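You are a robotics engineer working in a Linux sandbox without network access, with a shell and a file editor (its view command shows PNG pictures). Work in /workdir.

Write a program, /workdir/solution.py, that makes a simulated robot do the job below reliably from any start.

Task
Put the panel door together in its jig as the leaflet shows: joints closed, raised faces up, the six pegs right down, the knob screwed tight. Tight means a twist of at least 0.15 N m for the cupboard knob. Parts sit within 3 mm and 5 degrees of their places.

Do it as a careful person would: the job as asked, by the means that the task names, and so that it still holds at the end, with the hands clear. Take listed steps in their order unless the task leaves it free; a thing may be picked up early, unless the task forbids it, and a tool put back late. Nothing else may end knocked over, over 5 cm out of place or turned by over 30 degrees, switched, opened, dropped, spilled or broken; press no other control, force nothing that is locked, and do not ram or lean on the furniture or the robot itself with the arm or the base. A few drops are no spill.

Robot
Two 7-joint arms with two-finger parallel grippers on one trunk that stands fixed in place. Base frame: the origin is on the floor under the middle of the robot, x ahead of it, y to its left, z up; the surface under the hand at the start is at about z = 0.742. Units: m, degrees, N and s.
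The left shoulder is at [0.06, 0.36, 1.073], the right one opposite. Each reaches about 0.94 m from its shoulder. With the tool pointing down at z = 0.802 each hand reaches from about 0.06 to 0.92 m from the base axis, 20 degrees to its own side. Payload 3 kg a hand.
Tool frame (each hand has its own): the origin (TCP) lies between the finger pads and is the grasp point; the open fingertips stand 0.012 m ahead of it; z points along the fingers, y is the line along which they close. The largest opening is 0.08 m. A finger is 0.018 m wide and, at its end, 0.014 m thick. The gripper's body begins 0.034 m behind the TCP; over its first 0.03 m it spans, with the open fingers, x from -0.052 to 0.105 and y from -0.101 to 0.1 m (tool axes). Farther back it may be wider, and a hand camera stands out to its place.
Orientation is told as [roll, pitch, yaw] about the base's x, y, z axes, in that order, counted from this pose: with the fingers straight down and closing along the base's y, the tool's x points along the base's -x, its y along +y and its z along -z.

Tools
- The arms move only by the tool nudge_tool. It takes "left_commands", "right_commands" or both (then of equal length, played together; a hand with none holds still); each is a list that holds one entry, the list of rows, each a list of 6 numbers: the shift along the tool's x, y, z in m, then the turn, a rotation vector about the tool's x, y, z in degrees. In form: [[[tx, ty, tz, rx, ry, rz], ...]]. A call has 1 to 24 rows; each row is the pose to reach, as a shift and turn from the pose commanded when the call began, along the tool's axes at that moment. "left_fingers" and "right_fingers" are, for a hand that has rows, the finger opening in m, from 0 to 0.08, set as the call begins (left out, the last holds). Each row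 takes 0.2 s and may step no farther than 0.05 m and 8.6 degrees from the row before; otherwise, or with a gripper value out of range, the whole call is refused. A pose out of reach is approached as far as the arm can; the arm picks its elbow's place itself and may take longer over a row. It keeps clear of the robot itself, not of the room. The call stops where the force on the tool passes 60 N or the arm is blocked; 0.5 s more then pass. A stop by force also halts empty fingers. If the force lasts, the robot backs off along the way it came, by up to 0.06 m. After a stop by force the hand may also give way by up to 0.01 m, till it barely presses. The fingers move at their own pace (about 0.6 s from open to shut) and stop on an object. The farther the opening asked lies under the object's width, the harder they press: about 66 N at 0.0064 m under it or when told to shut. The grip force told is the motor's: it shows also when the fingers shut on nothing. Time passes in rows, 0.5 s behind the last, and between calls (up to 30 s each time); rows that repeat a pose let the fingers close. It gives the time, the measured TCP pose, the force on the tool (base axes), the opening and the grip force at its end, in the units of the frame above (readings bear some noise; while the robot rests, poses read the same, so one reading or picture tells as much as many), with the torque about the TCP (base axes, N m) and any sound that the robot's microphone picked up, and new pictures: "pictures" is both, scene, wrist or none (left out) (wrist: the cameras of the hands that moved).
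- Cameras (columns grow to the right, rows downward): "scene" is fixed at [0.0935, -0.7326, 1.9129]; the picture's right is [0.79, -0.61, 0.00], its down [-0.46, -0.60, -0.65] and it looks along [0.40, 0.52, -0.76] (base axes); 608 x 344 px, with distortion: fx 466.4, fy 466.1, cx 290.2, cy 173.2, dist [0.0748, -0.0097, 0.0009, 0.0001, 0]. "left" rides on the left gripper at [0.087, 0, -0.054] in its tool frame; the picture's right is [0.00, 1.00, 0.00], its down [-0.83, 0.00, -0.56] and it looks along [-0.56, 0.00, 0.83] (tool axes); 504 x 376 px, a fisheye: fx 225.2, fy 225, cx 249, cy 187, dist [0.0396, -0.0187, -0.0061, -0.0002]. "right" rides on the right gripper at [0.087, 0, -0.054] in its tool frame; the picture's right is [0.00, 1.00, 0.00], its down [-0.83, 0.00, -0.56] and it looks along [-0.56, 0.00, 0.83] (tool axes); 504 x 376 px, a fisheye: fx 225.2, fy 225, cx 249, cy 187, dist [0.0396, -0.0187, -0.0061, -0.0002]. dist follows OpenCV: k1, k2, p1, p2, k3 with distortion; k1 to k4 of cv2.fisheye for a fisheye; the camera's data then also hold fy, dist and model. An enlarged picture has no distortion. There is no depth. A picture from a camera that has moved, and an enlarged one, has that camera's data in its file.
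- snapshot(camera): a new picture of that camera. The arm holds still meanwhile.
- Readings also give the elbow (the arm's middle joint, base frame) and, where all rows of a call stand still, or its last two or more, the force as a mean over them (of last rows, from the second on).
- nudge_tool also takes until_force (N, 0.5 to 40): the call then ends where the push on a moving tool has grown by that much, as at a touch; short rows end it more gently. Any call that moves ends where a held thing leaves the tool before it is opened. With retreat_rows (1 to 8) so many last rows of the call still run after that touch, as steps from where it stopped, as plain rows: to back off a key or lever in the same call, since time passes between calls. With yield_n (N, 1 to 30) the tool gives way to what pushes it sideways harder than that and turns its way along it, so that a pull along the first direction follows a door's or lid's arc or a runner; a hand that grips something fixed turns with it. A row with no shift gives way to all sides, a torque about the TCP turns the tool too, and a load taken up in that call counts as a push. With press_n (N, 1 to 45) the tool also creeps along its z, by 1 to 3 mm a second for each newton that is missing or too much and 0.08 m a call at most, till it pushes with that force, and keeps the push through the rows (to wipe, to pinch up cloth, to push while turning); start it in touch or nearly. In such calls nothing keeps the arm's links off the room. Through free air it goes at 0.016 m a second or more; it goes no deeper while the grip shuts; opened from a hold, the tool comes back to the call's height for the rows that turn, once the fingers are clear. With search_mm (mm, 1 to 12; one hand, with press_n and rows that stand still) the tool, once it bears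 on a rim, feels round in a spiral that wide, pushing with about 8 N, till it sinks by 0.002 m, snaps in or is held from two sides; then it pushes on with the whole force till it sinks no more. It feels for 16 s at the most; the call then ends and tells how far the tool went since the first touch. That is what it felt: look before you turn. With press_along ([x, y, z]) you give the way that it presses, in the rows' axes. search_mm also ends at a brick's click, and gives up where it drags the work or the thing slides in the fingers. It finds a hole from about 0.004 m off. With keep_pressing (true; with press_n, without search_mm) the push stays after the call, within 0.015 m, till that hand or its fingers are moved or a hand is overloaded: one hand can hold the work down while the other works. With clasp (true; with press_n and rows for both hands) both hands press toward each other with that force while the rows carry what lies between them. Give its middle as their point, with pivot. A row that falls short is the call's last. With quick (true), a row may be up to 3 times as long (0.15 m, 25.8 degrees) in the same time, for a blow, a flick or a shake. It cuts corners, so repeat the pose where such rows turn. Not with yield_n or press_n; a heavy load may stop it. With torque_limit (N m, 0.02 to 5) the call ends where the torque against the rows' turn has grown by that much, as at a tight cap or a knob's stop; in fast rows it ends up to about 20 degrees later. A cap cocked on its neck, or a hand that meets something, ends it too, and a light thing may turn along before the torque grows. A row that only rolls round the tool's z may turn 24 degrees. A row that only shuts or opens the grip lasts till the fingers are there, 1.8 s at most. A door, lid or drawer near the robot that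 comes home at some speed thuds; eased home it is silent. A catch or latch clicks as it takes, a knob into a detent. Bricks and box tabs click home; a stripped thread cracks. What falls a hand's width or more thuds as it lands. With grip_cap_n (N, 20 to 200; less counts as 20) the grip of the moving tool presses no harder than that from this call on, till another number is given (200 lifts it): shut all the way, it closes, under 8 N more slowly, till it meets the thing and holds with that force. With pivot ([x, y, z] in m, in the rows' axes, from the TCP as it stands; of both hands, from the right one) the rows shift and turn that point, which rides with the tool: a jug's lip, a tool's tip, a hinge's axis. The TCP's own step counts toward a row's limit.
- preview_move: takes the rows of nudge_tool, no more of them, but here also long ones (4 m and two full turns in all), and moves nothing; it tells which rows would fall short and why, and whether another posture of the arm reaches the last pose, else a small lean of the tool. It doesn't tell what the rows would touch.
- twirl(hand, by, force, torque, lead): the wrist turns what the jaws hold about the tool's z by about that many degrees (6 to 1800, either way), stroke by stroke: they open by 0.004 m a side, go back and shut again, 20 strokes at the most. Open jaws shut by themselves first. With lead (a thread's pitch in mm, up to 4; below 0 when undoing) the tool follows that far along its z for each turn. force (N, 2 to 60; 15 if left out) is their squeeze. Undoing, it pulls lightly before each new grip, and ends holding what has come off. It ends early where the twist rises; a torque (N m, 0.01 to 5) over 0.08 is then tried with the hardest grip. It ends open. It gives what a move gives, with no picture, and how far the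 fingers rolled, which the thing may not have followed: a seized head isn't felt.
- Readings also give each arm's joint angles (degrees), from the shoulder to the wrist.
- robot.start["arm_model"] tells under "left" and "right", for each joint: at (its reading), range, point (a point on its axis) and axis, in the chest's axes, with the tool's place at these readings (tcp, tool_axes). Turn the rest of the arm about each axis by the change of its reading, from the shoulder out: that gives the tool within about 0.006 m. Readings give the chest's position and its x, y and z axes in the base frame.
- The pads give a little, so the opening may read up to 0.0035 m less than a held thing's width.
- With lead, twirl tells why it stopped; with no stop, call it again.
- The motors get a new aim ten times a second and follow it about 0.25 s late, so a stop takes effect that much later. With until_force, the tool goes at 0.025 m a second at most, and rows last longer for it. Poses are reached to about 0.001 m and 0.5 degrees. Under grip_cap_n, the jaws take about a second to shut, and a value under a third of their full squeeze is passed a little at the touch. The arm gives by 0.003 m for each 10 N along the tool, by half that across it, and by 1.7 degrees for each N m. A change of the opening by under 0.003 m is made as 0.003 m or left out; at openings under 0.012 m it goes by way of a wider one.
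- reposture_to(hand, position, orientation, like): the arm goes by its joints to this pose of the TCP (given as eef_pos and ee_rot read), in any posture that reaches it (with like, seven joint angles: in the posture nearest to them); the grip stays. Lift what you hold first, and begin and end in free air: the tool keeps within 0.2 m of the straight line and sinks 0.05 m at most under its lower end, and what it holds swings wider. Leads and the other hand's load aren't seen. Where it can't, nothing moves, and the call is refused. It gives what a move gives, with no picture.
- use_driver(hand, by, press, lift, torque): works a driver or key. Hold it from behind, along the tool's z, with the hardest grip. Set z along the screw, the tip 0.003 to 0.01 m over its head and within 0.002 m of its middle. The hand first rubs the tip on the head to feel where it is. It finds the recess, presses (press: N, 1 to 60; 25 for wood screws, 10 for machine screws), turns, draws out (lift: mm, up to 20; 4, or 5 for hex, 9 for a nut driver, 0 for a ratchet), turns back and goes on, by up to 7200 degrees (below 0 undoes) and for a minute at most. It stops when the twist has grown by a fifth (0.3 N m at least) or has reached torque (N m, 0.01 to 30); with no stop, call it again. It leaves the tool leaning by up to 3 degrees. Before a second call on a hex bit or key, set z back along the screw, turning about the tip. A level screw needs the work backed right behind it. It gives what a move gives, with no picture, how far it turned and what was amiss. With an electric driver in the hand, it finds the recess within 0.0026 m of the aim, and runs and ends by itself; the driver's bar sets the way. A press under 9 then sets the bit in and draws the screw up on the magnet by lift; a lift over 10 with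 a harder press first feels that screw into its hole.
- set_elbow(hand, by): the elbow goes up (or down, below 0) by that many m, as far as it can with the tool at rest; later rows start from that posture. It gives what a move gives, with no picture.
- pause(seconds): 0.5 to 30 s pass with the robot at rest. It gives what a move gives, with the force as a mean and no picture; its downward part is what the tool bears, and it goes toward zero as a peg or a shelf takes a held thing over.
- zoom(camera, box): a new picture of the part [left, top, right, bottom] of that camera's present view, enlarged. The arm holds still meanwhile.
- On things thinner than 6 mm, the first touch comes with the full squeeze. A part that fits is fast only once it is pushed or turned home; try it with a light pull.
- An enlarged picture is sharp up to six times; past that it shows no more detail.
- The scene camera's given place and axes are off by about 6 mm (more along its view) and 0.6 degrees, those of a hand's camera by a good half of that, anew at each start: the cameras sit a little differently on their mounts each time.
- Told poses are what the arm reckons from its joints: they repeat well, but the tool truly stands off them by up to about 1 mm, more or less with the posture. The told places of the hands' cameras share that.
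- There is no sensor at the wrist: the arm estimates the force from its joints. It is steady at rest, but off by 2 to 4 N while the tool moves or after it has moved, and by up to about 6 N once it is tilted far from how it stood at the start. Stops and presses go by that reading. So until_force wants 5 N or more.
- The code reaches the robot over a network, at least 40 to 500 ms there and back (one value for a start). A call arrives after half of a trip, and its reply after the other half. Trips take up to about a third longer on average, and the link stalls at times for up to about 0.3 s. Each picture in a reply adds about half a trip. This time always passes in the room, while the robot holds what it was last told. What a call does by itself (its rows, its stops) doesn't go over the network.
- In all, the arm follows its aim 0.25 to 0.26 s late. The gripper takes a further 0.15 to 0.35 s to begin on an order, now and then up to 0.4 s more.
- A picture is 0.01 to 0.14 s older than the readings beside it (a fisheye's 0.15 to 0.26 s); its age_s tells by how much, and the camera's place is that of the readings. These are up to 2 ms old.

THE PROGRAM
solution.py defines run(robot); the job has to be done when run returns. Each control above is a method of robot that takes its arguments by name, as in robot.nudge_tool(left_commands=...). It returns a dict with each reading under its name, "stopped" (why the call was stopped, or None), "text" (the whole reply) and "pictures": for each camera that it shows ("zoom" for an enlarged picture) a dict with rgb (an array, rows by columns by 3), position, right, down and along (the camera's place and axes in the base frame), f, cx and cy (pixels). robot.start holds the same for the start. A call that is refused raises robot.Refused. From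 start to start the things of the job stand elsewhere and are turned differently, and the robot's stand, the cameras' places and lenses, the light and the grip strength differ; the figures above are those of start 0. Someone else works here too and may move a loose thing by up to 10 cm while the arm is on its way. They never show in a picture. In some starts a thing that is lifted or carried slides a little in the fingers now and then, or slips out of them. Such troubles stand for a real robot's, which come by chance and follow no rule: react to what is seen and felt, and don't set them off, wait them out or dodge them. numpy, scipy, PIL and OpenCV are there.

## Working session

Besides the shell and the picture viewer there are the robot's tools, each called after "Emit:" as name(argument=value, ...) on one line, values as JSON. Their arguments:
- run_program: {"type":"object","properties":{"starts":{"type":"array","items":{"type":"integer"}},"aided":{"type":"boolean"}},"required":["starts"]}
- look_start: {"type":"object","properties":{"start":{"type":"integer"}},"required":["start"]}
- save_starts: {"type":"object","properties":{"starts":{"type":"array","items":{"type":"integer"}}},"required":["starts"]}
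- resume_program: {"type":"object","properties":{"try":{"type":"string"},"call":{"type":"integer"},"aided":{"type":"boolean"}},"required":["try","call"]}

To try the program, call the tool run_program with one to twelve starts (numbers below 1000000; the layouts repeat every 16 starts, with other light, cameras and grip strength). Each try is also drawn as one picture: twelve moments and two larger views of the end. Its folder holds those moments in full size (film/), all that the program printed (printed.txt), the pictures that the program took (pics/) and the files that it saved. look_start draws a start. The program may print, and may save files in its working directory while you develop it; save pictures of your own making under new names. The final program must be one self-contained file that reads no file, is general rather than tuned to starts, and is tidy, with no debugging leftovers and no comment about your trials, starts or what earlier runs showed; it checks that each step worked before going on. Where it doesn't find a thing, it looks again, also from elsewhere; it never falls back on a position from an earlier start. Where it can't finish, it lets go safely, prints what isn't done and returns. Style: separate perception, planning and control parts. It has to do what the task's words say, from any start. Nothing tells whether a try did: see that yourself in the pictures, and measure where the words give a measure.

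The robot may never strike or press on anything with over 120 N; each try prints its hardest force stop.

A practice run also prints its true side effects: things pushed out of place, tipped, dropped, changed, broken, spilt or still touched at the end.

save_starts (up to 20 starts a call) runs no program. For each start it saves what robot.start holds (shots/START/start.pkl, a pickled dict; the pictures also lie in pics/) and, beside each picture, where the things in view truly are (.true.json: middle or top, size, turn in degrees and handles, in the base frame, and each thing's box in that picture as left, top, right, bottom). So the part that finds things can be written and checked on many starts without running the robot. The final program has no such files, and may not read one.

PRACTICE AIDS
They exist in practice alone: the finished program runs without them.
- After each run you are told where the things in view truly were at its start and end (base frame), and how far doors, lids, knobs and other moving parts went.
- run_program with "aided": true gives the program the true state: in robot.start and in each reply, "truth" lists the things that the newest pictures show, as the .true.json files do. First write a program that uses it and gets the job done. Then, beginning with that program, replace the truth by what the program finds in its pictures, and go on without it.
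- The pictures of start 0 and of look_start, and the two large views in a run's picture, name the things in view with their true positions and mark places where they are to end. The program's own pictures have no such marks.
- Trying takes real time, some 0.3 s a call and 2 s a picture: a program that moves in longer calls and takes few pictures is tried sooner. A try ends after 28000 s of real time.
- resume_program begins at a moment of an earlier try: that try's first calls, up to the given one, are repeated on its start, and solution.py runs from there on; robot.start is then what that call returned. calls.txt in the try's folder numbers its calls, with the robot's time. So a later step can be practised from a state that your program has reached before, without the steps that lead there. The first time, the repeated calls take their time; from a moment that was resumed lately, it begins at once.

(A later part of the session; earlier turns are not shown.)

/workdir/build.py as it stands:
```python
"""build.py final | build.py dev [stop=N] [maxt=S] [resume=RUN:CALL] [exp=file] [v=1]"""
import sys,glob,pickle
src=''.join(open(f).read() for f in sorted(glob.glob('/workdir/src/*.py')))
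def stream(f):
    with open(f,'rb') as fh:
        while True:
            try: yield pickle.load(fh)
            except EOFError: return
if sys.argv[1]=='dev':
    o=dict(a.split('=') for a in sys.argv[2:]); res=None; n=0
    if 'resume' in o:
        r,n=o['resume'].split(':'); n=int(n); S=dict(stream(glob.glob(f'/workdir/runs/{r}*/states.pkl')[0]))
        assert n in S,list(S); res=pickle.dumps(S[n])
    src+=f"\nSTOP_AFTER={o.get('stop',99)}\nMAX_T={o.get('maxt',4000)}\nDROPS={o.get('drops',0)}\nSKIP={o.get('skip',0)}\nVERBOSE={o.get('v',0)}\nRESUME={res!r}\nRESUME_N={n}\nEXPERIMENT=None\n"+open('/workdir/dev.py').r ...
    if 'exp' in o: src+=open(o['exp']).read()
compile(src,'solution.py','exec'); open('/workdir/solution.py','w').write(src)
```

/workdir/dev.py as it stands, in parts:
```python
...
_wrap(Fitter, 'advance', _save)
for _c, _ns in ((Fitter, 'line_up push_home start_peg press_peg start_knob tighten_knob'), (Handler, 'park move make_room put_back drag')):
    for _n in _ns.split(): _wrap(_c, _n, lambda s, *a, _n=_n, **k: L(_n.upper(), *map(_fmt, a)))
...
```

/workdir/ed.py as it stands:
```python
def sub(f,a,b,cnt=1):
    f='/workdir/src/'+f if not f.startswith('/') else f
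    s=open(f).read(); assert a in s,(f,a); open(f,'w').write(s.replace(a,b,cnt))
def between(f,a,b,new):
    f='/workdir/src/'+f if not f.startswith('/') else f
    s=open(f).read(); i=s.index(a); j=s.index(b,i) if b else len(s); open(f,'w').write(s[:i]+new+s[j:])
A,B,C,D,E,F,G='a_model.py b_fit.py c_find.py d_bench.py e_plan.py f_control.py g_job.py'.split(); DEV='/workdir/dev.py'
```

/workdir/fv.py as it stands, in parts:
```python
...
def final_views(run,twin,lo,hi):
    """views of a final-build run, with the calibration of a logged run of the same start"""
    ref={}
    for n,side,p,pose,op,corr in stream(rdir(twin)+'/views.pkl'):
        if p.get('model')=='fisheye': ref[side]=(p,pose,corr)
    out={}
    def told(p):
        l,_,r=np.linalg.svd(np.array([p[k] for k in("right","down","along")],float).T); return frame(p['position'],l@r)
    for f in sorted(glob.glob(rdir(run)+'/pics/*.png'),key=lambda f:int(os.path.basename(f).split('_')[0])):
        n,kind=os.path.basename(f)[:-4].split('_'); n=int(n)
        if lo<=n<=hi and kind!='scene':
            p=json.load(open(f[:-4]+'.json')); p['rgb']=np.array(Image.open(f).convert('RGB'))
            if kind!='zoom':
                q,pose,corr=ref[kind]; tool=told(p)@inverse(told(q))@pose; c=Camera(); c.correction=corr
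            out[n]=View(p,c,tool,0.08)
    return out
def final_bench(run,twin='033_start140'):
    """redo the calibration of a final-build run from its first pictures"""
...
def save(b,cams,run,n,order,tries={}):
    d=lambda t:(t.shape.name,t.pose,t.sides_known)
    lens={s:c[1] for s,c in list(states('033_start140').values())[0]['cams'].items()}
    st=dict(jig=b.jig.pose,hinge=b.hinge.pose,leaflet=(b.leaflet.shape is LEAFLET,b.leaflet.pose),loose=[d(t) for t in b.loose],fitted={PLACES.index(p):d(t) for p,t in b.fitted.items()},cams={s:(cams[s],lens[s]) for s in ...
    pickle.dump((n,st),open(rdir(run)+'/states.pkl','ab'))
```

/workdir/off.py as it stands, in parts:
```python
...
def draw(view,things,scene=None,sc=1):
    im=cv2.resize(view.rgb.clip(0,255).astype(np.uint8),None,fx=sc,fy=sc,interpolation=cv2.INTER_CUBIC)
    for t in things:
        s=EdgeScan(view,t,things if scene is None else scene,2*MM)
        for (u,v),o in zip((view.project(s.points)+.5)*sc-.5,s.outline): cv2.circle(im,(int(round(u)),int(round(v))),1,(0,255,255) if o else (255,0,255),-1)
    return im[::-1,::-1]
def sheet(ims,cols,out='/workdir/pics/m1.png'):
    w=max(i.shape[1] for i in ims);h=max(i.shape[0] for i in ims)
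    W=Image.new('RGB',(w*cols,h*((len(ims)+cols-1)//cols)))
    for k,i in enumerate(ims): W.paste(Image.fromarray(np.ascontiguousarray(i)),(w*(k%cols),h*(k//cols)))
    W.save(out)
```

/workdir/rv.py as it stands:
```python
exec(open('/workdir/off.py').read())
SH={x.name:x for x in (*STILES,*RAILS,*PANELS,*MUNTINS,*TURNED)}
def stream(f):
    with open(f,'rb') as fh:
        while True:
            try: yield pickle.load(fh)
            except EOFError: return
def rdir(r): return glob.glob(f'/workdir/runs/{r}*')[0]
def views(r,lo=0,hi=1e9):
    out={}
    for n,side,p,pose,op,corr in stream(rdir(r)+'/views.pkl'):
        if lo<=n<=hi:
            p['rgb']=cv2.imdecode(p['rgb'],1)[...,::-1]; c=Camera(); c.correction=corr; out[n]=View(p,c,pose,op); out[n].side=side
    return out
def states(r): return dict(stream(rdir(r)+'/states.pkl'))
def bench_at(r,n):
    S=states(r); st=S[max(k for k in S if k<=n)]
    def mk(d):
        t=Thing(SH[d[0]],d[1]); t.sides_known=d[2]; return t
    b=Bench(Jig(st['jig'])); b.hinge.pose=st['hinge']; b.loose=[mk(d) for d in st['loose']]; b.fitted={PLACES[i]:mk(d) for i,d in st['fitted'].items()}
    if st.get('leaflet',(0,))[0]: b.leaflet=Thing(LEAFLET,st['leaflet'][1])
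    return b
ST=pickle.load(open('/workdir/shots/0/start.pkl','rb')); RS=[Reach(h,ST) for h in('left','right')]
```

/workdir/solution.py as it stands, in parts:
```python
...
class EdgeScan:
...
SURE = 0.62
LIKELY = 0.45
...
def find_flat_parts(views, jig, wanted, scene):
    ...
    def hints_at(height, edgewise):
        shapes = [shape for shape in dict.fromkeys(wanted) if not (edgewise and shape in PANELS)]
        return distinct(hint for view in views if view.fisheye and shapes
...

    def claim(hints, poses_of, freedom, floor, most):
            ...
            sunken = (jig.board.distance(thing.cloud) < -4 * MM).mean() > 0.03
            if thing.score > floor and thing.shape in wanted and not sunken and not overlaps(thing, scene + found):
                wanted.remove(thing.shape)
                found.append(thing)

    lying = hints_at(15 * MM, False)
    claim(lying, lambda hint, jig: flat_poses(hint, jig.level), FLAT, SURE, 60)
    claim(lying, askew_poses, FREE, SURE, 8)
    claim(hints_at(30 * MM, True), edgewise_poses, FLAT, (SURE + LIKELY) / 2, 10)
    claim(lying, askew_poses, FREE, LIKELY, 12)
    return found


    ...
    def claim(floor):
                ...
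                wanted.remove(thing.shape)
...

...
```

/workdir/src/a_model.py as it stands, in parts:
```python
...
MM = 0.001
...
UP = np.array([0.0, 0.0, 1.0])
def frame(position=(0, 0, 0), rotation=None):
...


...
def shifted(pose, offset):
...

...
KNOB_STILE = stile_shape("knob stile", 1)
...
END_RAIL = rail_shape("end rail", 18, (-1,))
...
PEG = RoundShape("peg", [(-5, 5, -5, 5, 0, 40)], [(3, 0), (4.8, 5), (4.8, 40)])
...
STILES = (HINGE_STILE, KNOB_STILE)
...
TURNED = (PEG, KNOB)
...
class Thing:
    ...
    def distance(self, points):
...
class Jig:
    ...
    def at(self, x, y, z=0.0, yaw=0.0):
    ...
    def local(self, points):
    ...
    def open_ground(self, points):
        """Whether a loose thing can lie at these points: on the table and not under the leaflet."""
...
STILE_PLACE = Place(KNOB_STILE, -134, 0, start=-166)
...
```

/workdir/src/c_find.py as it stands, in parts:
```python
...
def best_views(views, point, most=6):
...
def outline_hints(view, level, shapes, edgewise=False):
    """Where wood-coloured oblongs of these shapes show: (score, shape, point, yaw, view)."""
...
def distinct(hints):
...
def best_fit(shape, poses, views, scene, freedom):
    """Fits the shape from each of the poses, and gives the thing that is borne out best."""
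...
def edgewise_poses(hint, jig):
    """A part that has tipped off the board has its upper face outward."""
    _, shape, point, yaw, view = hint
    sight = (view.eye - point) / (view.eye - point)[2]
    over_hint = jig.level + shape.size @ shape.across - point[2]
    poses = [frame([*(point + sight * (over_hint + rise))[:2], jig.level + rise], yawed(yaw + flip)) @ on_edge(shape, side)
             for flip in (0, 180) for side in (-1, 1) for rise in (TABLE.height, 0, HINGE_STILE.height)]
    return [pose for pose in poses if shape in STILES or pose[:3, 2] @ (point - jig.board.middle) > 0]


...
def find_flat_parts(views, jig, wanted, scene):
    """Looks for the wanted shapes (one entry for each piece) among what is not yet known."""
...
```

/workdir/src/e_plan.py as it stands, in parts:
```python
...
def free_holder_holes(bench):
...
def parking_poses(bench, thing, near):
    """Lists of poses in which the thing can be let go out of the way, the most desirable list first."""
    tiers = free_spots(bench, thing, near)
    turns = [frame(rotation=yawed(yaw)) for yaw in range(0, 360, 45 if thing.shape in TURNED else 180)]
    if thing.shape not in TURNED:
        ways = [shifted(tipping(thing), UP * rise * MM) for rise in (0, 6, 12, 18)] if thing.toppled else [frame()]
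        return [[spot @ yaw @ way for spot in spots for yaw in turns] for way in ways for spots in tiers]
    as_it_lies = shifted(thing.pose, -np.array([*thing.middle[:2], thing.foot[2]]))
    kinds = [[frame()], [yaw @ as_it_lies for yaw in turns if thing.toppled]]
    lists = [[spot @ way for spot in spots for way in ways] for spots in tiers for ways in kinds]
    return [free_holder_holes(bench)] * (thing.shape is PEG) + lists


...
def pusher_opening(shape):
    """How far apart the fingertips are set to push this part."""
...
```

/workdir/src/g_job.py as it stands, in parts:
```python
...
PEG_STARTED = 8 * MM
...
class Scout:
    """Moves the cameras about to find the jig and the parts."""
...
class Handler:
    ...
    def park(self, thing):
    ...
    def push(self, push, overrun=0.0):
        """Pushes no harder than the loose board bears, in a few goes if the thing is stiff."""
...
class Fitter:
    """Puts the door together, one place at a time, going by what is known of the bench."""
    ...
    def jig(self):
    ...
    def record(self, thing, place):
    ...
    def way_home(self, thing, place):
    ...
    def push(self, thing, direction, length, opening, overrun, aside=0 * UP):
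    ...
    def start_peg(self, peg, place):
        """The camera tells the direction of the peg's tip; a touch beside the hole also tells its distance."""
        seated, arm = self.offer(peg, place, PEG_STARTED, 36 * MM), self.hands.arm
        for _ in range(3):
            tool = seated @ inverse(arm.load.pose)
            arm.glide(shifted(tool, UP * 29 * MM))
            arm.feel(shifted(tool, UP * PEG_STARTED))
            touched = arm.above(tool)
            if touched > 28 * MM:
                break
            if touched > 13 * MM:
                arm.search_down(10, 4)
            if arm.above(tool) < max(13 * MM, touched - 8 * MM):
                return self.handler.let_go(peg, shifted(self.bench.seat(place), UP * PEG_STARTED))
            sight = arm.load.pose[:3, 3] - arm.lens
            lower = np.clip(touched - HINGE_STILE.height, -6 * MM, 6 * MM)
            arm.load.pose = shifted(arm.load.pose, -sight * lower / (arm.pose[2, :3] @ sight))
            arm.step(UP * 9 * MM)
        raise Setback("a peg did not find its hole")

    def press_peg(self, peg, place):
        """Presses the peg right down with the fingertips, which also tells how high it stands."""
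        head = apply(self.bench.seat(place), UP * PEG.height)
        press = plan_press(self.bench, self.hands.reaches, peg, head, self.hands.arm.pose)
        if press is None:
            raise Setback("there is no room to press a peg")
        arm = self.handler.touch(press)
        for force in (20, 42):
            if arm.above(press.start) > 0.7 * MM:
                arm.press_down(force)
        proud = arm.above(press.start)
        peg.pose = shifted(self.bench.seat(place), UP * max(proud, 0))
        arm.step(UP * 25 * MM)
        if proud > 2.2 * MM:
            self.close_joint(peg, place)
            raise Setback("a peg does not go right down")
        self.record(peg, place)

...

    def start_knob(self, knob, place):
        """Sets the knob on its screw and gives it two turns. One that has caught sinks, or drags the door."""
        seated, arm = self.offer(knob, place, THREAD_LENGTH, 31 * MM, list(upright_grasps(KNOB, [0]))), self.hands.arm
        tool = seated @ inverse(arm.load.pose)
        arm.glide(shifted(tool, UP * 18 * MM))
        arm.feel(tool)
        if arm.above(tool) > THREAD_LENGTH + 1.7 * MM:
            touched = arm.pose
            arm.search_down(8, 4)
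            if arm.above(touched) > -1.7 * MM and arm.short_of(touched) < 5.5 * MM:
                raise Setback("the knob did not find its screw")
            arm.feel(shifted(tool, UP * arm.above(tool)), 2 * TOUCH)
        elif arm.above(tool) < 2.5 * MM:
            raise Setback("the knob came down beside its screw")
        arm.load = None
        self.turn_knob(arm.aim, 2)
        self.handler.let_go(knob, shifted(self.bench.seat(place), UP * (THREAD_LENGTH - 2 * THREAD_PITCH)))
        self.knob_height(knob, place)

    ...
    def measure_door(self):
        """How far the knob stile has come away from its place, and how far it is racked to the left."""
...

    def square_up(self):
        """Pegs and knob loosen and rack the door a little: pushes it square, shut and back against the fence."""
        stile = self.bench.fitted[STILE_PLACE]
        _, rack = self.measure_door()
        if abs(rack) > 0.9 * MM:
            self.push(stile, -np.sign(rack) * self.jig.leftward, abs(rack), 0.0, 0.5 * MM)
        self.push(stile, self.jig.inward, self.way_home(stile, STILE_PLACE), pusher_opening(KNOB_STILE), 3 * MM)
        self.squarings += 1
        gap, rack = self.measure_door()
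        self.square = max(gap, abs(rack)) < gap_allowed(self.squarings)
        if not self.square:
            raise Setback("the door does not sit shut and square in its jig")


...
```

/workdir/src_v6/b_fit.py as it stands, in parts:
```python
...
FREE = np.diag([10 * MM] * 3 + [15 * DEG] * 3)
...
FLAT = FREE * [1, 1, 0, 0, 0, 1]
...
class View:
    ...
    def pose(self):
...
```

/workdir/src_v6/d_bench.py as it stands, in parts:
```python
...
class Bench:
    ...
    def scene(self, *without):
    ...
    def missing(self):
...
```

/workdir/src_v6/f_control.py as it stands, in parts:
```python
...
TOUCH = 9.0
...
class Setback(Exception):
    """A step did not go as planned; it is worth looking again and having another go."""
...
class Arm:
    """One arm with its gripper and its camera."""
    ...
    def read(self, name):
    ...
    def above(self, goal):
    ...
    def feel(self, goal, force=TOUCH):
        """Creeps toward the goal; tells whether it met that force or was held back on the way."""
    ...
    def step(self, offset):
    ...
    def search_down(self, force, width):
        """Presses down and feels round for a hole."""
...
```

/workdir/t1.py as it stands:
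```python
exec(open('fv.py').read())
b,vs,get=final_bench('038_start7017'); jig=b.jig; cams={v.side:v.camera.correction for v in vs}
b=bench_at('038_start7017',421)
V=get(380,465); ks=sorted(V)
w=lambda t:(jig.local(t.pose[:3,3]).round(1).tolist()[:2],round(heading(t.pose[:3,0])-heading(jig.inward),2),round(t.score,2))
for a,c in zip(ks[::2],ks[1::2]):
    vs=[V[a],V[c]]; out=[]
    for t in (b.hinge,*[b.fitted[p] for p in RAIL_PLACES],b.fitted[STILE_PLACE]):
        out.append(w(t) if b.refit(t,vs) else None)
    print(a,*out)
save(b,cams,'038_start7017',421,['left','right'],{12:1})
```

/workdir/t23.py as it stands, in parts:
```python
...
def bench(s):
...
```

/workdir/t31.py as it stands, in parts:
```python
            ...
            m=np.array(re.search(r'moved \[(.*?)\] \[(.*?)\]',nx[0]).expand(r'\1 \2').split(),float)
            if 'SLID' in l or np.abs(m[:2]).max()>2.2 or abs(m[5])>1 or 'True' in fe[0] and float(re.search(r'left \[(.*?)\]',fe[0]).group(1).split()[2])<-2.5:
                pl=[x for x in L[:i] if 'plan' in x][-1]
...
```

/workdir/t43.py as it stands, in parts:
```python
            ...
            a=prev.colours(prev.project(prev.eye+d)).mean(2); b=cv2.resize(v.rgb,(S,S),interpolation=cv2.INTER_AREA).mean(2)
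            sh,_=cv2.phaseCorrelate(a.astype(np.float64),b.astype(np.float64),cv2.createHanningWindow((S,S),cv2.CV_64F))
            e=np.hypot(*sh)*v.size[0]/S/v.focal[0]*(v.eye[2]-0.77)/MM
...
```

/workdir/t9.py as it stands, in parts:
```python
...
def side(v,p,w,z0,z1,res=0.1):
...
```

```bash
cd /workdir && grep -v "joints" runs/045_start7017/log.txt | cut -c1-200 | head -70
```

```text
[422 0s] PRESS_PEG peg@[ 16. 130.  10.] yaw 0.0 tilt 0 s0.00 ->(16,130)
[425 760s]    feel True left [ -0.6   0.4 -17.9] F [ 1.9  0.7 -0.3]
[426 762s]     nudge_tool left  {'press_n': 20} F [ 8.1 -1.   2.4] 
[426 762s]    went [  3.   -0.1 -27.4] [-0.1 -0.5 -0. ]
[427 764s] DONE peg@[ 16. 130.   0.] yaw 0.0 tilt 0 s0.00
```

```bash
cd /workdir && sed -i "s/            out\[n\]=View(p,c,tool,0.08)/            if out or kind!='zoom': out[n]=View(p,c,tool,0.08)/" fv.py && python t1.py | sed 's/np.float64//g'
```

```text
0.891219010494327
0.8799949381978067
382 ([17.3, 1.0], (0.15), 0.82) None ([-58.4, 20.1], (0.22), 0.61) ([-58.1, -129.7], (180.57), 0.69) None
396 ([17.5, 0.3], (0.15), 0.84) ([-58.2, 129.2], (0.52), 0.74) ([-57.9, 19.5], (0.19), 0.72) ([-57.7, -130.2], (180.62), 0.77) None
406 ([17.9, 0.2], (0.15), 0.84) ([-58.6, 129.7], (0.25), 0.56) ([-57.1, 19.7], (0.16), 0.6) ([-58.2, -130.0], (180.08), 0.59) ([-133.8, -0.4], (0.1), 0.89)
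411 ([17.5, 0.1], (0.1), 0.78) ([-58.7, 129.8], (0.28), 0.54) None None ([-133.9, -0.8], (0.07), 0.79)
420 ([18.4, 0.6], (0.15), 0.93) None None ([-56.9, -130.1], (180.39), 0.89) None
435 ([17.8, -0.6], (0.2), 0.81) ([-58.8, 129.3], (0.13), 0.52) None None ([-133.5, -0.9], (0.3), 0.81)
442 ([18.3, -0.1], (0.3), 0.91) ([-57.8, 129.4], (0.04), 0.75) ([-57.5, 19.4], (0.23), 0.86) ([-56.2, -130.7], (180.51), 0.76) None
455 ([16.5, 0.1], (0.39), 0.87) ([-60.2, 129.3], (0.48), 0.45) ([-58.6, 20.7], (-0.67), 0.59) None None
462 ([16.7, 0.1], (0.45), 0.9) ([-60.2, 129.1], (0.68), 0.92) ([-58.6, 19.1], (0.73), 0.87) None None
```

```bash
cd /workdir && python - <<'E'
exec(open('ed.py').read())
sub(G,'''                arm.search_down(10, 4)
            if arm.above(tool) < max''','''                arm.search_down(10, 4)
            if PEG_STARTED + 1.5 * MM < arm.above(tool) < 16 * MM:
                self.draw_joint(place, tool)
            if arm.above(tool) < max''')
sub(G,'''    def press_peg(self''','''    def draw_joint(self, place, tool):
        """A peg stops on a tenon that is not home: draws the stile onto the rail with the peg, and goes on down."""
        arm = self.hands.arm
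        arm.step(UP * 2.5 * MM)
        arm.feel(shifted(arm.aim, -np.sign(place.x) * self.jig.inward * 3.5 * MM))
        arm.feel(shifted(arm.aim, UP * (PEG_STARTED - 2 * MM - arm.above(tool))), 2 * TOUCH)

    def press_peg(self''')
between(G,'''        if proud > 2.2 * MM:''','''    def start_knob''','''        if proud < -5 * MM:
            raise Setback("the fingertips slid off a peg", peg)
        if proud > 2.2 * MM:
            self.handler.park(peg)
            self.measure_door()
            self.push_shut(0.0, place.y)
            raise Setback("a peg does not go right down")
        self.record(peg, place)

''')
sub(G,'''    def square_up(self):''','''    def push_shut(self, opening, y=0):
        stile = self.bench.fitted[STILE_PLACE]
        self.push(stile, self.jig.inward, self.way_home(stile, STILE_PLACE), opening, 3 * MM, self.jig.leftward * y * MM)

    def square_up(self):''')
sub(G,'''        self.push(stile, self.jig.inward, self.way_home(stile, STILE_PLACE), pusher_opening(KNOB_STILE), 3 * MM)
''','''        self.push_shut(pusher_opening(KNOB_STILE))
''')
sub(E,'''    return [free_holder_holes(bench)] * (thing.shape is PEG) + lists''','''    return [free_holder_holes(bench)] * (thing.shape is PEG and PEG not in bench.missing()) + lists''')
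sub(DEV,"'line_up push_home start_peg press_peg","'line_up push_home start_peg draw_joint press_peg")
E
cat > t1.py <<'E'
exec(open('fv.py').read())
b=bench_at('038_start7017',421); cams={s:c[0] for s,c in states('038_start7017')[421]['cams'].items()}
b.loose[-1].pose=b.jig.at(11,261,2)
save(b,cams,'038_start7017',442,['left','right'],{12:1})
E
python t1.py; python build.py dev resume=038_start7017:442 stop=14
```

```text
(no output)
```

Emit:
resume_program(try="038_start7017", call=442)

```text
start 7017: the program ran to its end; ended at 867 s after 58 calls; force stops 0; side effects: none; picture: runs/046_start7017/film.png
truly, at the start (base frame, m): knob stile middle [0.535, -0.022, 0.768], turned 136.0 degrees; end rail middle [0.539, 0.391, 0.763], turned 80.0 degrees; lock rail middle [0.531, 0.278, 0.763], turned -91.0 degrees; end rail middle [0.572, 0.171, 0.763], turned 110.0 degrees; short raised panel middle [0.68, -0.252, 0.762], turned -91.0 degrees; short raised panel middle [0.59, -0.251, 0.762], turned -91.0 degrees; short muntin middle [0.469, -0.321, 0.763], turned -7.0 degrees; long raised panel middle [0.738, -0.427, 0.762], turned 48.0 degrees; long raised panel middle [0.588, -0.385, 0.762], turned -91.0 degrees; long muntin middle [0.447, -0.464, 0.762], turned -132.0 degrees; drawbore peg middle [0.657, 0.363, 0.773], turned 81.0 degrees; drawbore peg middle [0.663, 0.28, 0.775], turned -91.0 degrees; drawbore peg middle [0.663, 0.238, 0.775], turned -91.0 degrees; drawbore peg middle [0.725, 0.38, 0.773], turned 37.0 degrees; drawbore peg middle [0.705, 0.279, 0.775], turned -91.0 degrees; drawbore peg middle [0.705, 0.237, 0.775], turned -91.0 degrees
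truly, at the end (base frame, m): knob stile middle [0.553, -0.023, 0.768], turned -90.0 degrees; end rail middle [0.629, -0.154, 0.763], turned 90.0 degrees; lock rail middle [0.63, -0.004, 0.763], turned -90.0 degrees; end rail middle [0.63, 0.106, 0.763], turned -90.0 degrees; short raised panel middle [0.595, 0.053, 0.762], turned -90.0 degrees; short raised panel middle [0.666, 0.053, 0.762], turned -90.0 degrees; short muntin middle [0.631, 0.054, 0.763], turned 90.0 degrees; long raised panel middle [0.595, -0.08, 0.762], turned 90.0 degrees; long raised panel middle [0.666, -0.08, 0.762], turned -90.0 degrees; long muntin middle [0.631, -0.081, 0.763], turned -90.0 degrees; drawbore peg middle [0.555, -0.153, 0.773], turned -91.0 degrees; drawbore peg middle [0.704, -0.004, 0.773], turned -101.0 degrees; drawbore peg middle [0.704, 0.106, 0.773], turned -82.0 degrees; drawbore peg middle [0.704, -0.154, 0.773], turned -91.0 degrees; cupboard knob middle [0.461, -0.228, 0.768], turned -162.0 degrees; green jig board middle [0.578, -0.022, 0.755], turned -91.0 degrees
Setback: the peg was not where it had been.
stopped early
fitted 14 calls 500 sim 867 real 68
```

```bash
cd /workdir && grep -v "joints" runs/046_start7017/log.txt | cut -c1-200 | head -70
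```

```text
[443 0s] START_PEG peg@[ 11. 261.   2.] yaw 0.0 tilt 0 s0.00 ->(16,130)
[443 0s]    plan ('left', [0.0, 0.0, 39.0], 'lean', 0, 'open', 24, 'goal', [13.7, 130.1, 8.0])
[446 791s]    refit peg@[ 11. 261.   2.] yaw 0.0 tilt 0 s0.37 moved [0. 0. 0.] [0. 0. 0.]
[446 791s] FIND AGAIN ['peg']
[458 801s]    found peg@[ 13.2 261.4   5.6] yaw -179.2 tilt 17 s0.78 
[458 801s] SETBACK the peg was not where it had been
[459 807s] FIND AGAIN []
[459 807s] START_PEG peg@[ 13.2 261.4   5.6] yaw -179.2 tilt 17 s0.78 ->(16,130)
[459 807s]    plan ('left', [0.0, 0.0, 39.0], 'lean', 0, 'open', 24, 'goal', [13.7, 130.1, 8.0])
[462 812s]    refit peg@[ 13.2 261.9   5.6] yaw -175.6 tilt 17 s0.94 moved [-0.   0.5  0. ] [-0.   0.   3.5]
[464 816s]    feel False left [ 0.  -0.1 -0.5] F [0.5 0.9 1. ]
[470 822s]    in hand peg [-0.5 -0.5 -0.4] [ 1.7 -0.   0. ] 0.72 width 8.6
[472 825s]    feel True left [-0.6 -0.2 -4.5] F [-0.8  1.6  9.3]
[472 825s] DRAW_JOINT ->(16,130) 
[474 827s]    feel False left [-0.7 -0.1  1.2] F [4.6 0.6 2.3]
[475 828s]    feel False left [-0.1  0.5  1.9] F [2.7 0.2 0.4]
[477 831s] PRESS_PEG peg@[ 14.1 129.9   8. ] yaw 0.2 tilt 0 s0.94 ->(16,130)
[480 836s]    feel True left [-1.1 -0.2 -7.4] F [ 1.  -0.2  0.4]
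[481 837s] DONE peg@[ 14.1 129.9   0.4] yaw 0.2 tilt 0 s0.94
[481 837s] START_PEG peg@[-31.6 302.8   2. ] yaw 0.0 tilt 0 s0.00 ->(-132,-130)
[481 837s]    plan ('left', [0.0, 0.0, 39.0], 'lean', 0, 'open', 24, 'goal', [-130.8, -130.9, 8.0])
[484 842s]    refit peg@[-32.1 302.6   2. ] yaw -0.0 tilt 0 s0.94 moved [-0.5 -0.2  0. ] [ 0.  0. -0.]
[486 846s]    feel False left [ 1.1 -0.2  0.2] F [-0.8 -0.8  0.8]
[492 854s]    in hand peg [-0.3 -0.2  0.4] [ 0.2  0.  -0. ] 0.97 width 8.6
[492 854s]    refit knob stile@[-137.6   -1.5    0. ] yaw 0.9 tilt 0 s0.90 moved [-4.2 -0.5  0. ] [0.  0.  0.6]
[494 858s]    feel False left [0.2 0.2 0.8] F [ 1.5 -0.4  0.1]
[496 860s] PRESS_PEG peg@[-133.6 -131.4    8. ] yaw 0.9 tilt 0 s0.94 ->(-132,-130)
[499 866s]    feel True left [-0.9  1.2 -7. ] F [0.2 0.2 0.7]
[500 867s] DONE peg@[-133.6 -131.4    0. ] yaw 0.9 tilt 0 s0.94
```

```bash
cd /workdir && python build.py dev resume=038_start7017:590; cat > t1.py <<'E'
exec(open('fv.py').read())
b,vs,get=final_bench('038_start157'); jig=b.jig
b.loose=find_flat_parts(vs,jig,[s for s in b.missing() if s not in TURNED],b.scene())
print([s.name for s in b.missing()])
H=distinct(h for v in vs if v.fisheye for h in outline_hints(v,jig.level+.03,[END_RAIL],True) if jig.open_ground(h[2]))
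k=0; T=[]
for h in H:
    if all(o.distance(h[2][None])[0]>.003 for o in b.scene()):
        t=best_fit(END_RAIL,edgewise_poses(h,jig),vs,b.scene(),FLAT); k+=1; T.append(t)
        u=best_fit(END_RAIL,edgewise_poses(h,jig),vs,b.scene(),FREE)
        print(round(h[0],2),jig.local(h[2]),round(h[3]),round(t.score,2),jig.local(t.middle),round(u.score,2),jig.local(u.middle),round(u.tilt))
        if k>13: break
print(open(rdir('038_start157')+'/printed.txt').read())
t=max(T,key=lambda t:t.score)
sheet([draw(v,[t]) for v in best_views([v for v in vs if not v.fisheye],jig.at(-100,450)[:3,3],3)],3)
E
python t1.py
```

```text
0.8178346374329843
0.8595066398839213
['end rail', 'peg', 'peg', 'peg', 'peg', 'peg', 'peg', 'knob']
0.77 [-123.72 -205.32   30.  ] 81 0.07 [-126.53 -209.69   18.  ] 0.11 [-137.1  -235.55   24.32] 108
0.76 [ 13.3 460.4  30. ] 0 0.42 [ 17.19 458.11   6.  ] 0.44 [ 16.32 460.1    6.77] 83
0.69 [-20.21 -27.77  30.  ] 87 0.23 [-11.31 -17.34   6.  ] 0.21 [ -5.88 -24.86   3.96] 75
0.67 [ 11.71 447.91  30.  ] 3 0.32 [ 17.8  454.22   6.  ] 0.31 [ 17.59 454.78   6.46] 91
0.63 [ -6.51 444.72  30.  ] 0 0.3 [  4.92 450.94   6.  ] 0.35 [ -3.95 450.16   9.07] 90
0.63 [-18.24 -57.78  30.  ] 87 0.23 [-11.26 -46.67   6.  ] 0.22 [  1.22 -67.28 -12.48] 73
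0.62 [-138.99  333.77   30.  ] 90 0.32 [-141.86  339.93    6.  ] 0.62 [-147.4   336.2    -7.33] 85
0.62 [-18.38  47.37  30.  ] 87 0.23 [-11.26  37.24   6.  ] 0.23 [-11.3   47.65   2.08] 95
0.62 [-18.35  75.37  30.  ] 87 0.24 [-11.22  76.81   6.  ] 0.23 [-8.69 75.23  0.81] 90
0.62 [-18.17  14.22  30.  ] 87 0.22 [-11.22  17.55   6.  ] 0.21 [-11.31  19.44   2.09] 95
0.62 [-20.18   4.23  30.  ] 87 0.22 [-11.31  17.81   6.  ] 0.2 [-8.57  6.05 -0.8 ] 94
0.61 [-251.09  -58.48   30.  ] 90 0.23 [-247.23  -66.82    6.  ] 0.23 [-246.72  -64.97   14.82] 93
0.6 [-18.96  61.61  30.  ] 90 0.23 [-11.2   70.55   6.  ] 0.19 [-9.18 63.07  0.66] 92
0.6 [-248.94  -73.51   30.  ] 90 0.24 [-247.24  -75.81    6.  ] 0.23 [-246.02  -91.79    2.02] 93
Setback: no end rail is in sight.
Setback: no end rail is in sight.
Setback: no end rail is in sight.
Setback: no end rail is in sight.
Setback: no end rail is in sight.
The door is together.
```

Emit:
resume_program(try="038_start7017", call=590)

```text
start 7017: the program ran to its end; ended at 1514 s after 151 calls; force stops 0; side effects: none; picture: runs/047_start7017/film.png
truly, at the start (base frame, m): knob stile middle [0.535, -0.022, 0.768], turned 136.0 degrees; end rail middle [0.539, 0.391, 0.763], turned 80.0 degrees; lock rail middle [0.531, 0.278, 0.763], turned -91.0 degrees; end rail middle [0.572, 0.171, 0.763], turned 110.0 degrees; short raised panel middle [0.68, -0.252, 0.762], turned -91.0 degrees; short raised panel middle [0.59, -0.251, 0.762], turned -91.0 degrees; short muntin middle [0.469, -0.321, 0.763], turned -7.0 degrees; long raised panel middle [0.738, -0.427, 0.762], turned 48.0 degrees; long raised panel middle [0.588, -0.385, 0.762], turned -91.0 degrees; long muntin middle [0.447, -0.464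, 0.762], turned -132.0 degrees; drawbore peg middle [0.657, 0.363, 0.773], turned 81.0 degrees; drawbore peg middle [0.663, 0.28, 0.775], turned -91.0 degrees; drawbore peg middle [0.663, 0.238, 0.775], turned -91.0 degrees; drawbore peg middle [0.725, 0.38, 0.773], turned 37.0 degrees; drawbore peg middle [0.705, 0.279, 0.775], turned -91.0 degrees; drawbore peg middle [0.705, 0.237, 0.775], turned -91.0 degrees
truly, at the end (base frame, m): knob stile middle [0.557, -0.023, 0.768], turned -91.0 degrees; end rail middle [0.631, -0.154, 0.763], turned 89.0 degrees; lock rail middle [0.633, -0.004, 0.763], turned -91.0 degrees; end rail middle [0.635, 0.106, 0.763], turned -91.0 degrees; short raised panel middle [0.598, 0.053, 0.762], turned -91.0 degrees; short raised panel middle [0.669, 0.053, 0.762], turned -91.0 degrees; short muntin middle [0.633, 0.053, 0.763], turned 89.0 degrees; long raised panel middle [0.596, -0.08, 0.762], turned 89.0 degrees; long raised panel middle [0.667, -0.081, 0.762], turned -91.0 degrees; long muntin middle [0.631, -0.081, 0.763], turned -91.0 degrees; drawbore peg middle [0.557, -0.153, 0.773], turned 78.0 degrees; drawbore peg middle [0.561, 0.107, 0.773], turned -102.0 degrees; drawbore peg middle [0.707, -0.004, 0.773], turned -102.0 degrees; drawbore peg middle [0.559, -0.003, 0.773], turned 33.0 degrees; drawbore peg middle [0.708, 0.106, 0.773], turned -80.0 degrees; drawbore peg middle [0.705, -0.154, 0.773], turned -102.0 degrees
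The door is together.
fitted 17 calls 741 sim 1514 real 475
```

View /workdir/pics/m1.png

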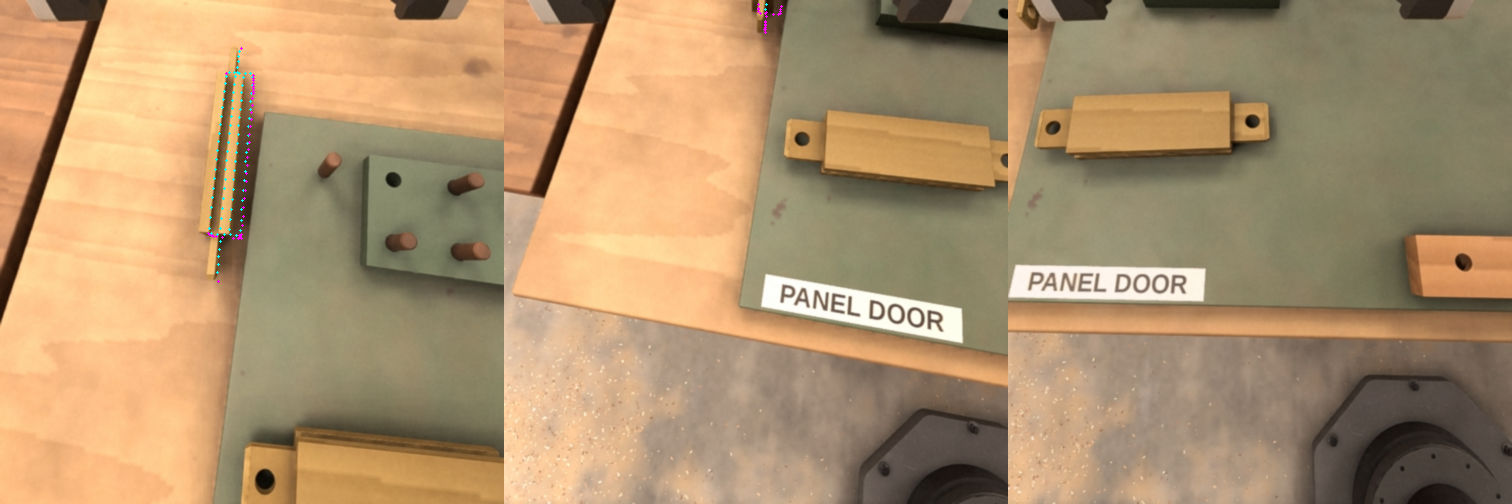

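```bash
cd /workdir && python - <<'E'
exec(open('ed.py').read())
sub(C,'''    """A part that has tipped off the board has its upper face outward."""''','''    """A part that has tipped off the board has its upper face outward. The hint may have taken a groove for a side."""''')
sub(C,'''    return [pose for pose in poses if shape in STILES or pose[:3, 2] @ (point - jig.board.middle) > 0]''','''    return [pose @ frame(UP * aside * MM) for pose in poses for aside in (0, -7, 7)
            if shape in STILES or pose[:3, 2] @ (point - jig.board.middle) > 0]''')
E
sed -i 's/k>13/k>4/' t1.py; python t1.py; grep -v joints runs/047_start7017/log.txt | grep -i "_PEG\|SETB\|draw" | cut -c1-120; cat runs/038_start159/printed.txt | cut -c1-150; python wides.py 038_start159 440 560 2 1.1
```

```text
0.8178346374329843
0.8595066398839213
['peg', 'peg', 'peg', 'peg', 'peg', 'peg', 'knob']
0.77 [-123.72 -205.32   30.  ] 81 0.07 [-126.61 -202.76    6.  ] 0.11 [-137.1  -235.55   24.32] 108
0.76 [ 13.3 460.4  30. ] 0 0.55 [ 16.99 464.83   6.  ] 0.55 [ 16.95 464.81   5.94] 90
0.69 [-20.21 -27.77  30.  ] 87 0.23 [-11.31 -10.91   6.  ] 0.21 [ -5.88 -24.86   3.96] 75
0.67 [ 11.71 447.91  30.  ] 3 0.42 [ 17.21 458.11   6.  ] 0.46 [ 17.33 458.22   3.61] 110
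0.63 [ -6.51 444.72  30.  ] 0 0.33 [  4.98 457.36   6.  ] 0.35 [ -0.61 454.16   8.57] 98
Setback: no end rail is in sight.
Setback: no end rail is in sight.
Setback: no end rail is in sight.
Setback: no end rail is in sight.
Setback: no end rail is in sight.
The door is together.

[591 0s] START_PEG peg@[ 13.6 259.5   6.1] yaw -178.6 tilt 22 s0.00 ->(16,130)
[604 1107s] DRAW_JOINT ->(16,130) 
[609 1112s] PRESS_PEG peg@[ 14.9 129.9   8. ] yaw 0.1 tilt 0 s0.93 ->(16,130)
[613 1119s] START_PEG peg@[-38.8 385.8   0. ] yaw 0.0 tilt 0 s0.00 ->(-132,-130)
[628 1144s] PRESS_PEG peg@[-133.5 -131.4    8. ] yaw 0.8 tilt 0 s0.94 ->(-132,-130)
[632 1150s] START_PEG peg@[ 29.2 404.2   0. ] yaw 0.0 tilt 0 s0.00 ->(-132,20)
[647 1173s] PRESS_PEG peg@[-135.9   18.1    8. ] yaw 0.8 tilt 0 s0.94 ->(-132,20)
[651 1180s] START_PEG peg@[ 52.4 265.4   1.4] yaw -179.0 tilt 51 s0.00 ->(-132,130)
[667 1206s] PRESS_PEG peg@[-136.6  128.7    8. ] yaw 0.8 tilt 0 s0.94 ->(-132,130)
Setback: the fingers did not close on the peg.
Setback: the peg cannot be got at.
Setback: the peg was not where it had been.
Setback: the peg cannot be got at.
Setback: the peg was not where it had been.
Setback: the fingers did not close on the peg.
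Setback: the peg cannot be got at.
Setback: the peg was not where it had been.
Setback: the peg cannot be got at.
Stopped because the peg cannot be got at. Parts not fitted: 3 x peg, 1 x knob
16
```

View /workdir/pics/ends.png

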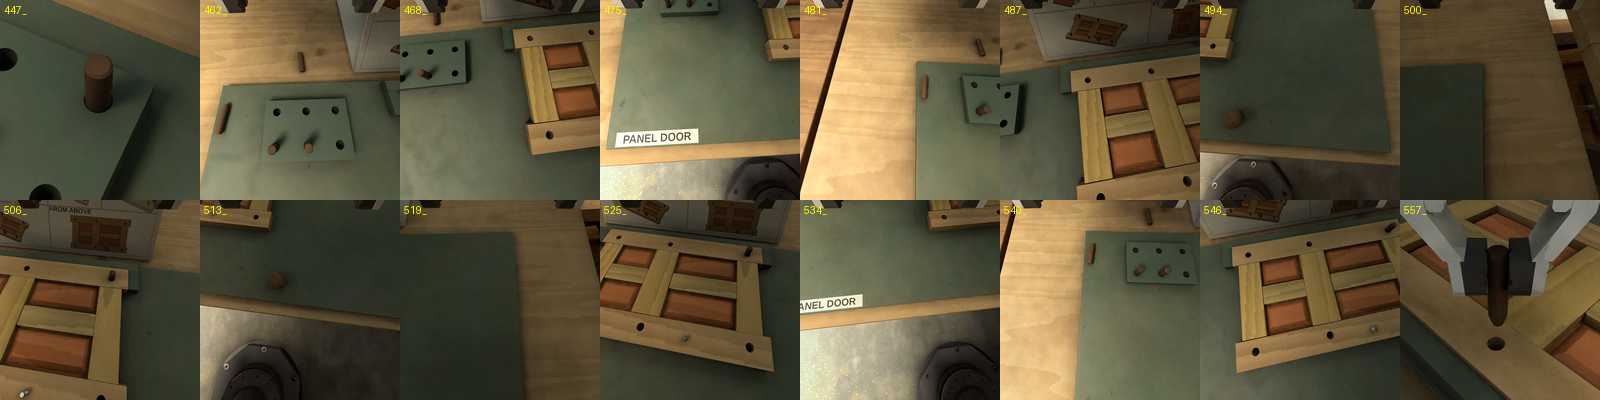

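```bash
cd /workdir && grep -n "^SURE\|^LIKELY" src/*.py; python - <<'E'
exec(open('ed.py').read())
sub(C,'''    claim(hints_at(30 * MM, True), edgewise_poses, FLAT, (SURE + LIKELY) / 2, 10)
    claim(lying, askew_poses, FREE, LIKELY, 12)
''','''    standing = hints_at(30 * MM, True)
    claim(standing, edgewise_poses, FLAT, (SURE + LIKELY) / 2, 10)
    claim(lying, askew_poses, FREE, LIKELY, 12)
    claim(standing, edgewise_poses, FLAT, LIKELY, 6)
''')
E
cat par.sh; timeout 550 ./par.sh sim.py | cut -c1-60; python build.py final; python -m pyflakes solution.py 2>/dev/null; wc -l solution.py; cp solution.py final_048.py
```

```text
src/c_find.py:6:SURE = 0.62
src/c_find.py:7:LIKELY = 0.45
#!/bin/bash
export OMP_NUM_THREADS=1 OPENBLAS_NUM_THREADS=1
python $1 0 2 3 4 6 8 > o1.txt 2>&1 & python $1 9 10 12 13 14 15 > o2.txt 2>&1; wait; cat o1.txt o2.txt
0 FAIL 10 357s cpu19 lockrai:l endrail:l PARK longmun:l PARK
2 FAIL 10 377s cpu17 PARK shortmu:l endrail:l lockrai:l PARK
3 FAIL 10 403s cpu14 endrail:l lockrai:l PARK shortmu:r PARK
4 FAIL 10 361s cpu17 PARK peg:l endrail:l lockrai:l PARK sho
6 FAIL 10 353s cpu15 endrail:l lockrai:l PARK shortmu:l endr
8 FAIL 10 373s cpu17 PARK knobsti:l endrail:l PARK shortmu:l
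9 FAIL 10 344s cpu17 endrail:l PARK knobsti:l lockrai:l endr
10 FAIL 10 357s cpu15 endrail:l lockrai:l PARK shortmu:r end
12 FAIL 10 417s cpu18 PARK shortmu:l lockrai:l PARK peg:l en
13 FAIL 10 376s cpu15 endrail:l PARK endrail:lx2 PARK shortm
14 missing ['long muntin']
14 FAIL 10 326s cpu15 endrail:l lockrai:l PARK shortpa:l end
15 FAIL 10 387s cpu16 PARK endrail:lx2 lockrai:l PARK shortp
2404 solution.py
```

```bash
cd /workdir && head -1 o1.txt | cut -c60-700; cat sim.py | cut -c1-240
```

```text
K shortpa:l endrail:l shortpa:l longpan:r longmun:r shortmu:r shortpa:r longpan:r knobsti:r peg:l10 SETBACK the fingertips slid off a peg
# kinematic dry run of the job on known layouts
exec(open('/workdir/rv.py').read())
import random,traceback
class FakeRobot:
    class Refused(Exception): pass
    start=ST
    def twirl(s,**k): return {}
    set_elbow=reposture_to=twirl
LOG=[]
def L(*a): pass
def install():
    Arm.pose=property(lambda s: s.__dict__.get('aim',None) if 'aim' in s.__dict__ else frame(s.read('eef_pos'),POINTING_DOWN))
    Arm.opening=property(lambda s: s.__dict__.get('op',0.08))
    def nudge(s,poses,opening=None,**o):
        prev=s.aim; z0=prev[2,3]
        for p in poses:
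            assert np.linalg.norm((p-prev)[:3,3])<0.05 and np.linalg.norm(turn_vector(prev[:3,:3].T@p[:3,:3]))<8.6*DEG,'row too long'
            st,bend,roll=s.reach.posture(p)
            if st>0.995 or abs(roll)>162 or bend<-30 or st<.3: LOG.append(f'!reach {s.side} {st:.3f} {bend:.0f} {roll:.0f}')
            prev=p
        assert len(poses)<=24
        s.aim=poses[-1]; T[0]+=0.2*len(poses)+.7
        if opening is not None: s.op=opening if opening>0 or not s.__dict__.get('want') else s.want
        return 'until_force' in o and s.opening==0 and poses[-1][2,3]<z0-.028
    Arm.nudge=nudge; Arm.use=lambda s,*a,**k:None; Arm.look=lambda s,*a:[]
    g=Handler.grip
    def grip(s,t):
        for a in s.hands.arms: a.want=t.grasp.width
        lean=round(angle_between(t.grasp.pose[:3,2],-UP)*-np.sign(t.grasp.pose[2,0]))
        LOG.append(f"{t.thing.shape.name.replace(' ','')[:7]}:{t.reach.side[0]}{lean or ''}{'' if t.opening-t.grasp.width>.01 else '*'}")
        g(s,t)
        for a in s.hands.arms: a.want=None
    Handler.grip=grip
    m=Handler.move
    def move(s,t):
        LOG.append('PARK'); s.scout.last=t; m(s,t)
    Handler.move=move
    Arm.screw=lambda *a:'tight'; Bench.refit_height=lambda *a:0
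    pu=Handler.push
    Handler.push=lambda s,p,o=0:(o or LOG.append('SHOVE'),pu(s,p,o))
    sk=Fitter.start_knob
    def start_knob(s,k,p):
        ab=Arm.above; Arm.above=lambda *a:0.005
        try: sk(s,k,p)
        finally: Arm.above=ab
    Fitter.start_knob=start_knob; Bench.follow_door=lambda *a:True
    Scout.confirm=lambda s,*a:None
    def find_again(s,pts):
        b=s.hands.bench
        if b.missing():
            t=s.last; th=Thing(t.thing.shape,frame([*t.goal[:2,3],b.jig.level],yawed(heading(t.goal[:3,:3]@t.thing.shape.along)-heading(t.thing.shape.along)))); th.sides_known=True; b.loose.append(t.thing if th.shape in TURNED else th)
    Scout.find_again=find_again
    Bench.refit=lambda s,*a:True; Bench.follow_board=lambda s,*a:None
    globals()['refit_in_hand']=lambda t,*a:t
install(); T=[0]
LY={0:0,2:34.5,3:0,4:0,6:0,8:-45,9:-67,10:-54,12:62,13:0,14:0,15:0}
def dry(jigpose,things,tag,ly=None):
    LOG.clear(); T[0]=0; t0=time.time()
    hands=Hands(FakeRobot()); b=hands.bench=Bench(Jig(jigpose)); b.loose=[Thing(SH[n],p) for n,p in things]
    for t in b.loose: t.sides_known=True
    b.leaflet=Thing(LEAFLET,b.jig.at(0,LY[tag] if ly is None else ly)@LEAFLET_POSE)
    if b.missing(): print(tag,'missing',[s.name for s in b.missing()])
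    for sh in b.missing():
        t=Thing(sh,frame()); t.pose=sum(free_spots(b,t,b.jig.at(-100,-400)[:3,3]),[])[0]; t.sides_known=True; b.loose.append(t)
    f=Fitter(Handler(hands,Scout(hands))); ok=True
    try:
        for step in LEAFLET_STEPS:
            for k in range(30):
                places=[p for p in step if p not in b.fitted]
                if not places: break
                f.advance()
            else: raise Setback('loop')
        f.square_up()
    except Setback as e: LOG.append('SETBACK '+str(e)); ok=False
    except Exception: LOG.append(traceback.format_exc()[-700:]); ok=False
    out=[k if n==1 else f'{k}x{n}' for k,n in ((k,len(list(g))) for k,g in itertools.groupby(LOG,key=lambda x:x))]
    print(tag,'OK' if ok else 'FAIL',len(b.fitted),f'{T[0]:.0f}s cpu{time.time()-t0:.0f}',' '.join(out) if (not ok or not QUIET) else f"parks {LOG.count('PARK')} shoves {LOG.count('SHOVE')} reach {sum(x[0]=='!' for x in LOG)}",flush=True)
    return b
QUIET=False
if __name__=='__main__' and 'sim.py' in sys.argv[0]:
    for s in map(int,sys.argv[1:]): dry(*pickle.load(open(f'data/bench{s}.pkl','rb')),s)
```

```bash
cd /workdir && python - <<'E'
s=open('sim.py').read()
s=s.replace("    Scout.confirm=lambda","""    pp=Fitter.press_peg
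    def press_peg(s,k,p):
        ab=Arm.above; Arm.above=lambda *a:0.0
        try: pp(s,k,p)
        finally: Arm.above=ab
    Fitter.press_peg=press_peg
    Scout.confirm=lambda""",1); open('sim.py','w').write(s)
import glob,re,numpy as np
v=[]
for f in sorted(glob.glob('runs/0[23]*/log.txt')):
    on=False
    for l in open(f):
        if 'PRESS_PEG' in l: on=True
        elif on and 'feel' in l:
            v.append((-7-float(re.search(r'left \[(.*?)\]',l).group(1).split()[2]),f)); on=False
a=np.array([x[0] for x in v]); print(len(a),np.percentile(a,[0,1,5,50,95,99,100]).round(1),sorted(v)[:4])
E
timeout 550 ./par.sh sim.py | cut -c1-25 | tr '\n' ';'
```

```text
248 [-7.4 -7.  -1.5  0.3  1.2  2.1 12.2] [(-7.4, 'runs/020_start64/log.txt'), (-7.1, 'runs/021_start95/log.txt'), (-7.0, 'runs/020_start66/log.txt'), (-6.9, 'runs/021_start91/log.txt')]
0 OK 17 500s cpu31 lockra;2 OK 17 516s cpu28 PARK s;3 OK 17 551s cpu24 endrai;4 OK 17 501s cpu25 PARK p;6 OK 17 511s cpu26 endrai;8 OK 17 516s cpu27 PARK k;9 OK 17 493s cpu26 endrai;10 OK 17 506s cpu23 endra;12 OK 17 560s cpu29 PARK ;13 OK 17 520s cpu27 endra;14 missing ['long muntin';14 OK 17 465s cpu24 endra;15 OK 17 551s cpu47 PARK ;
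```

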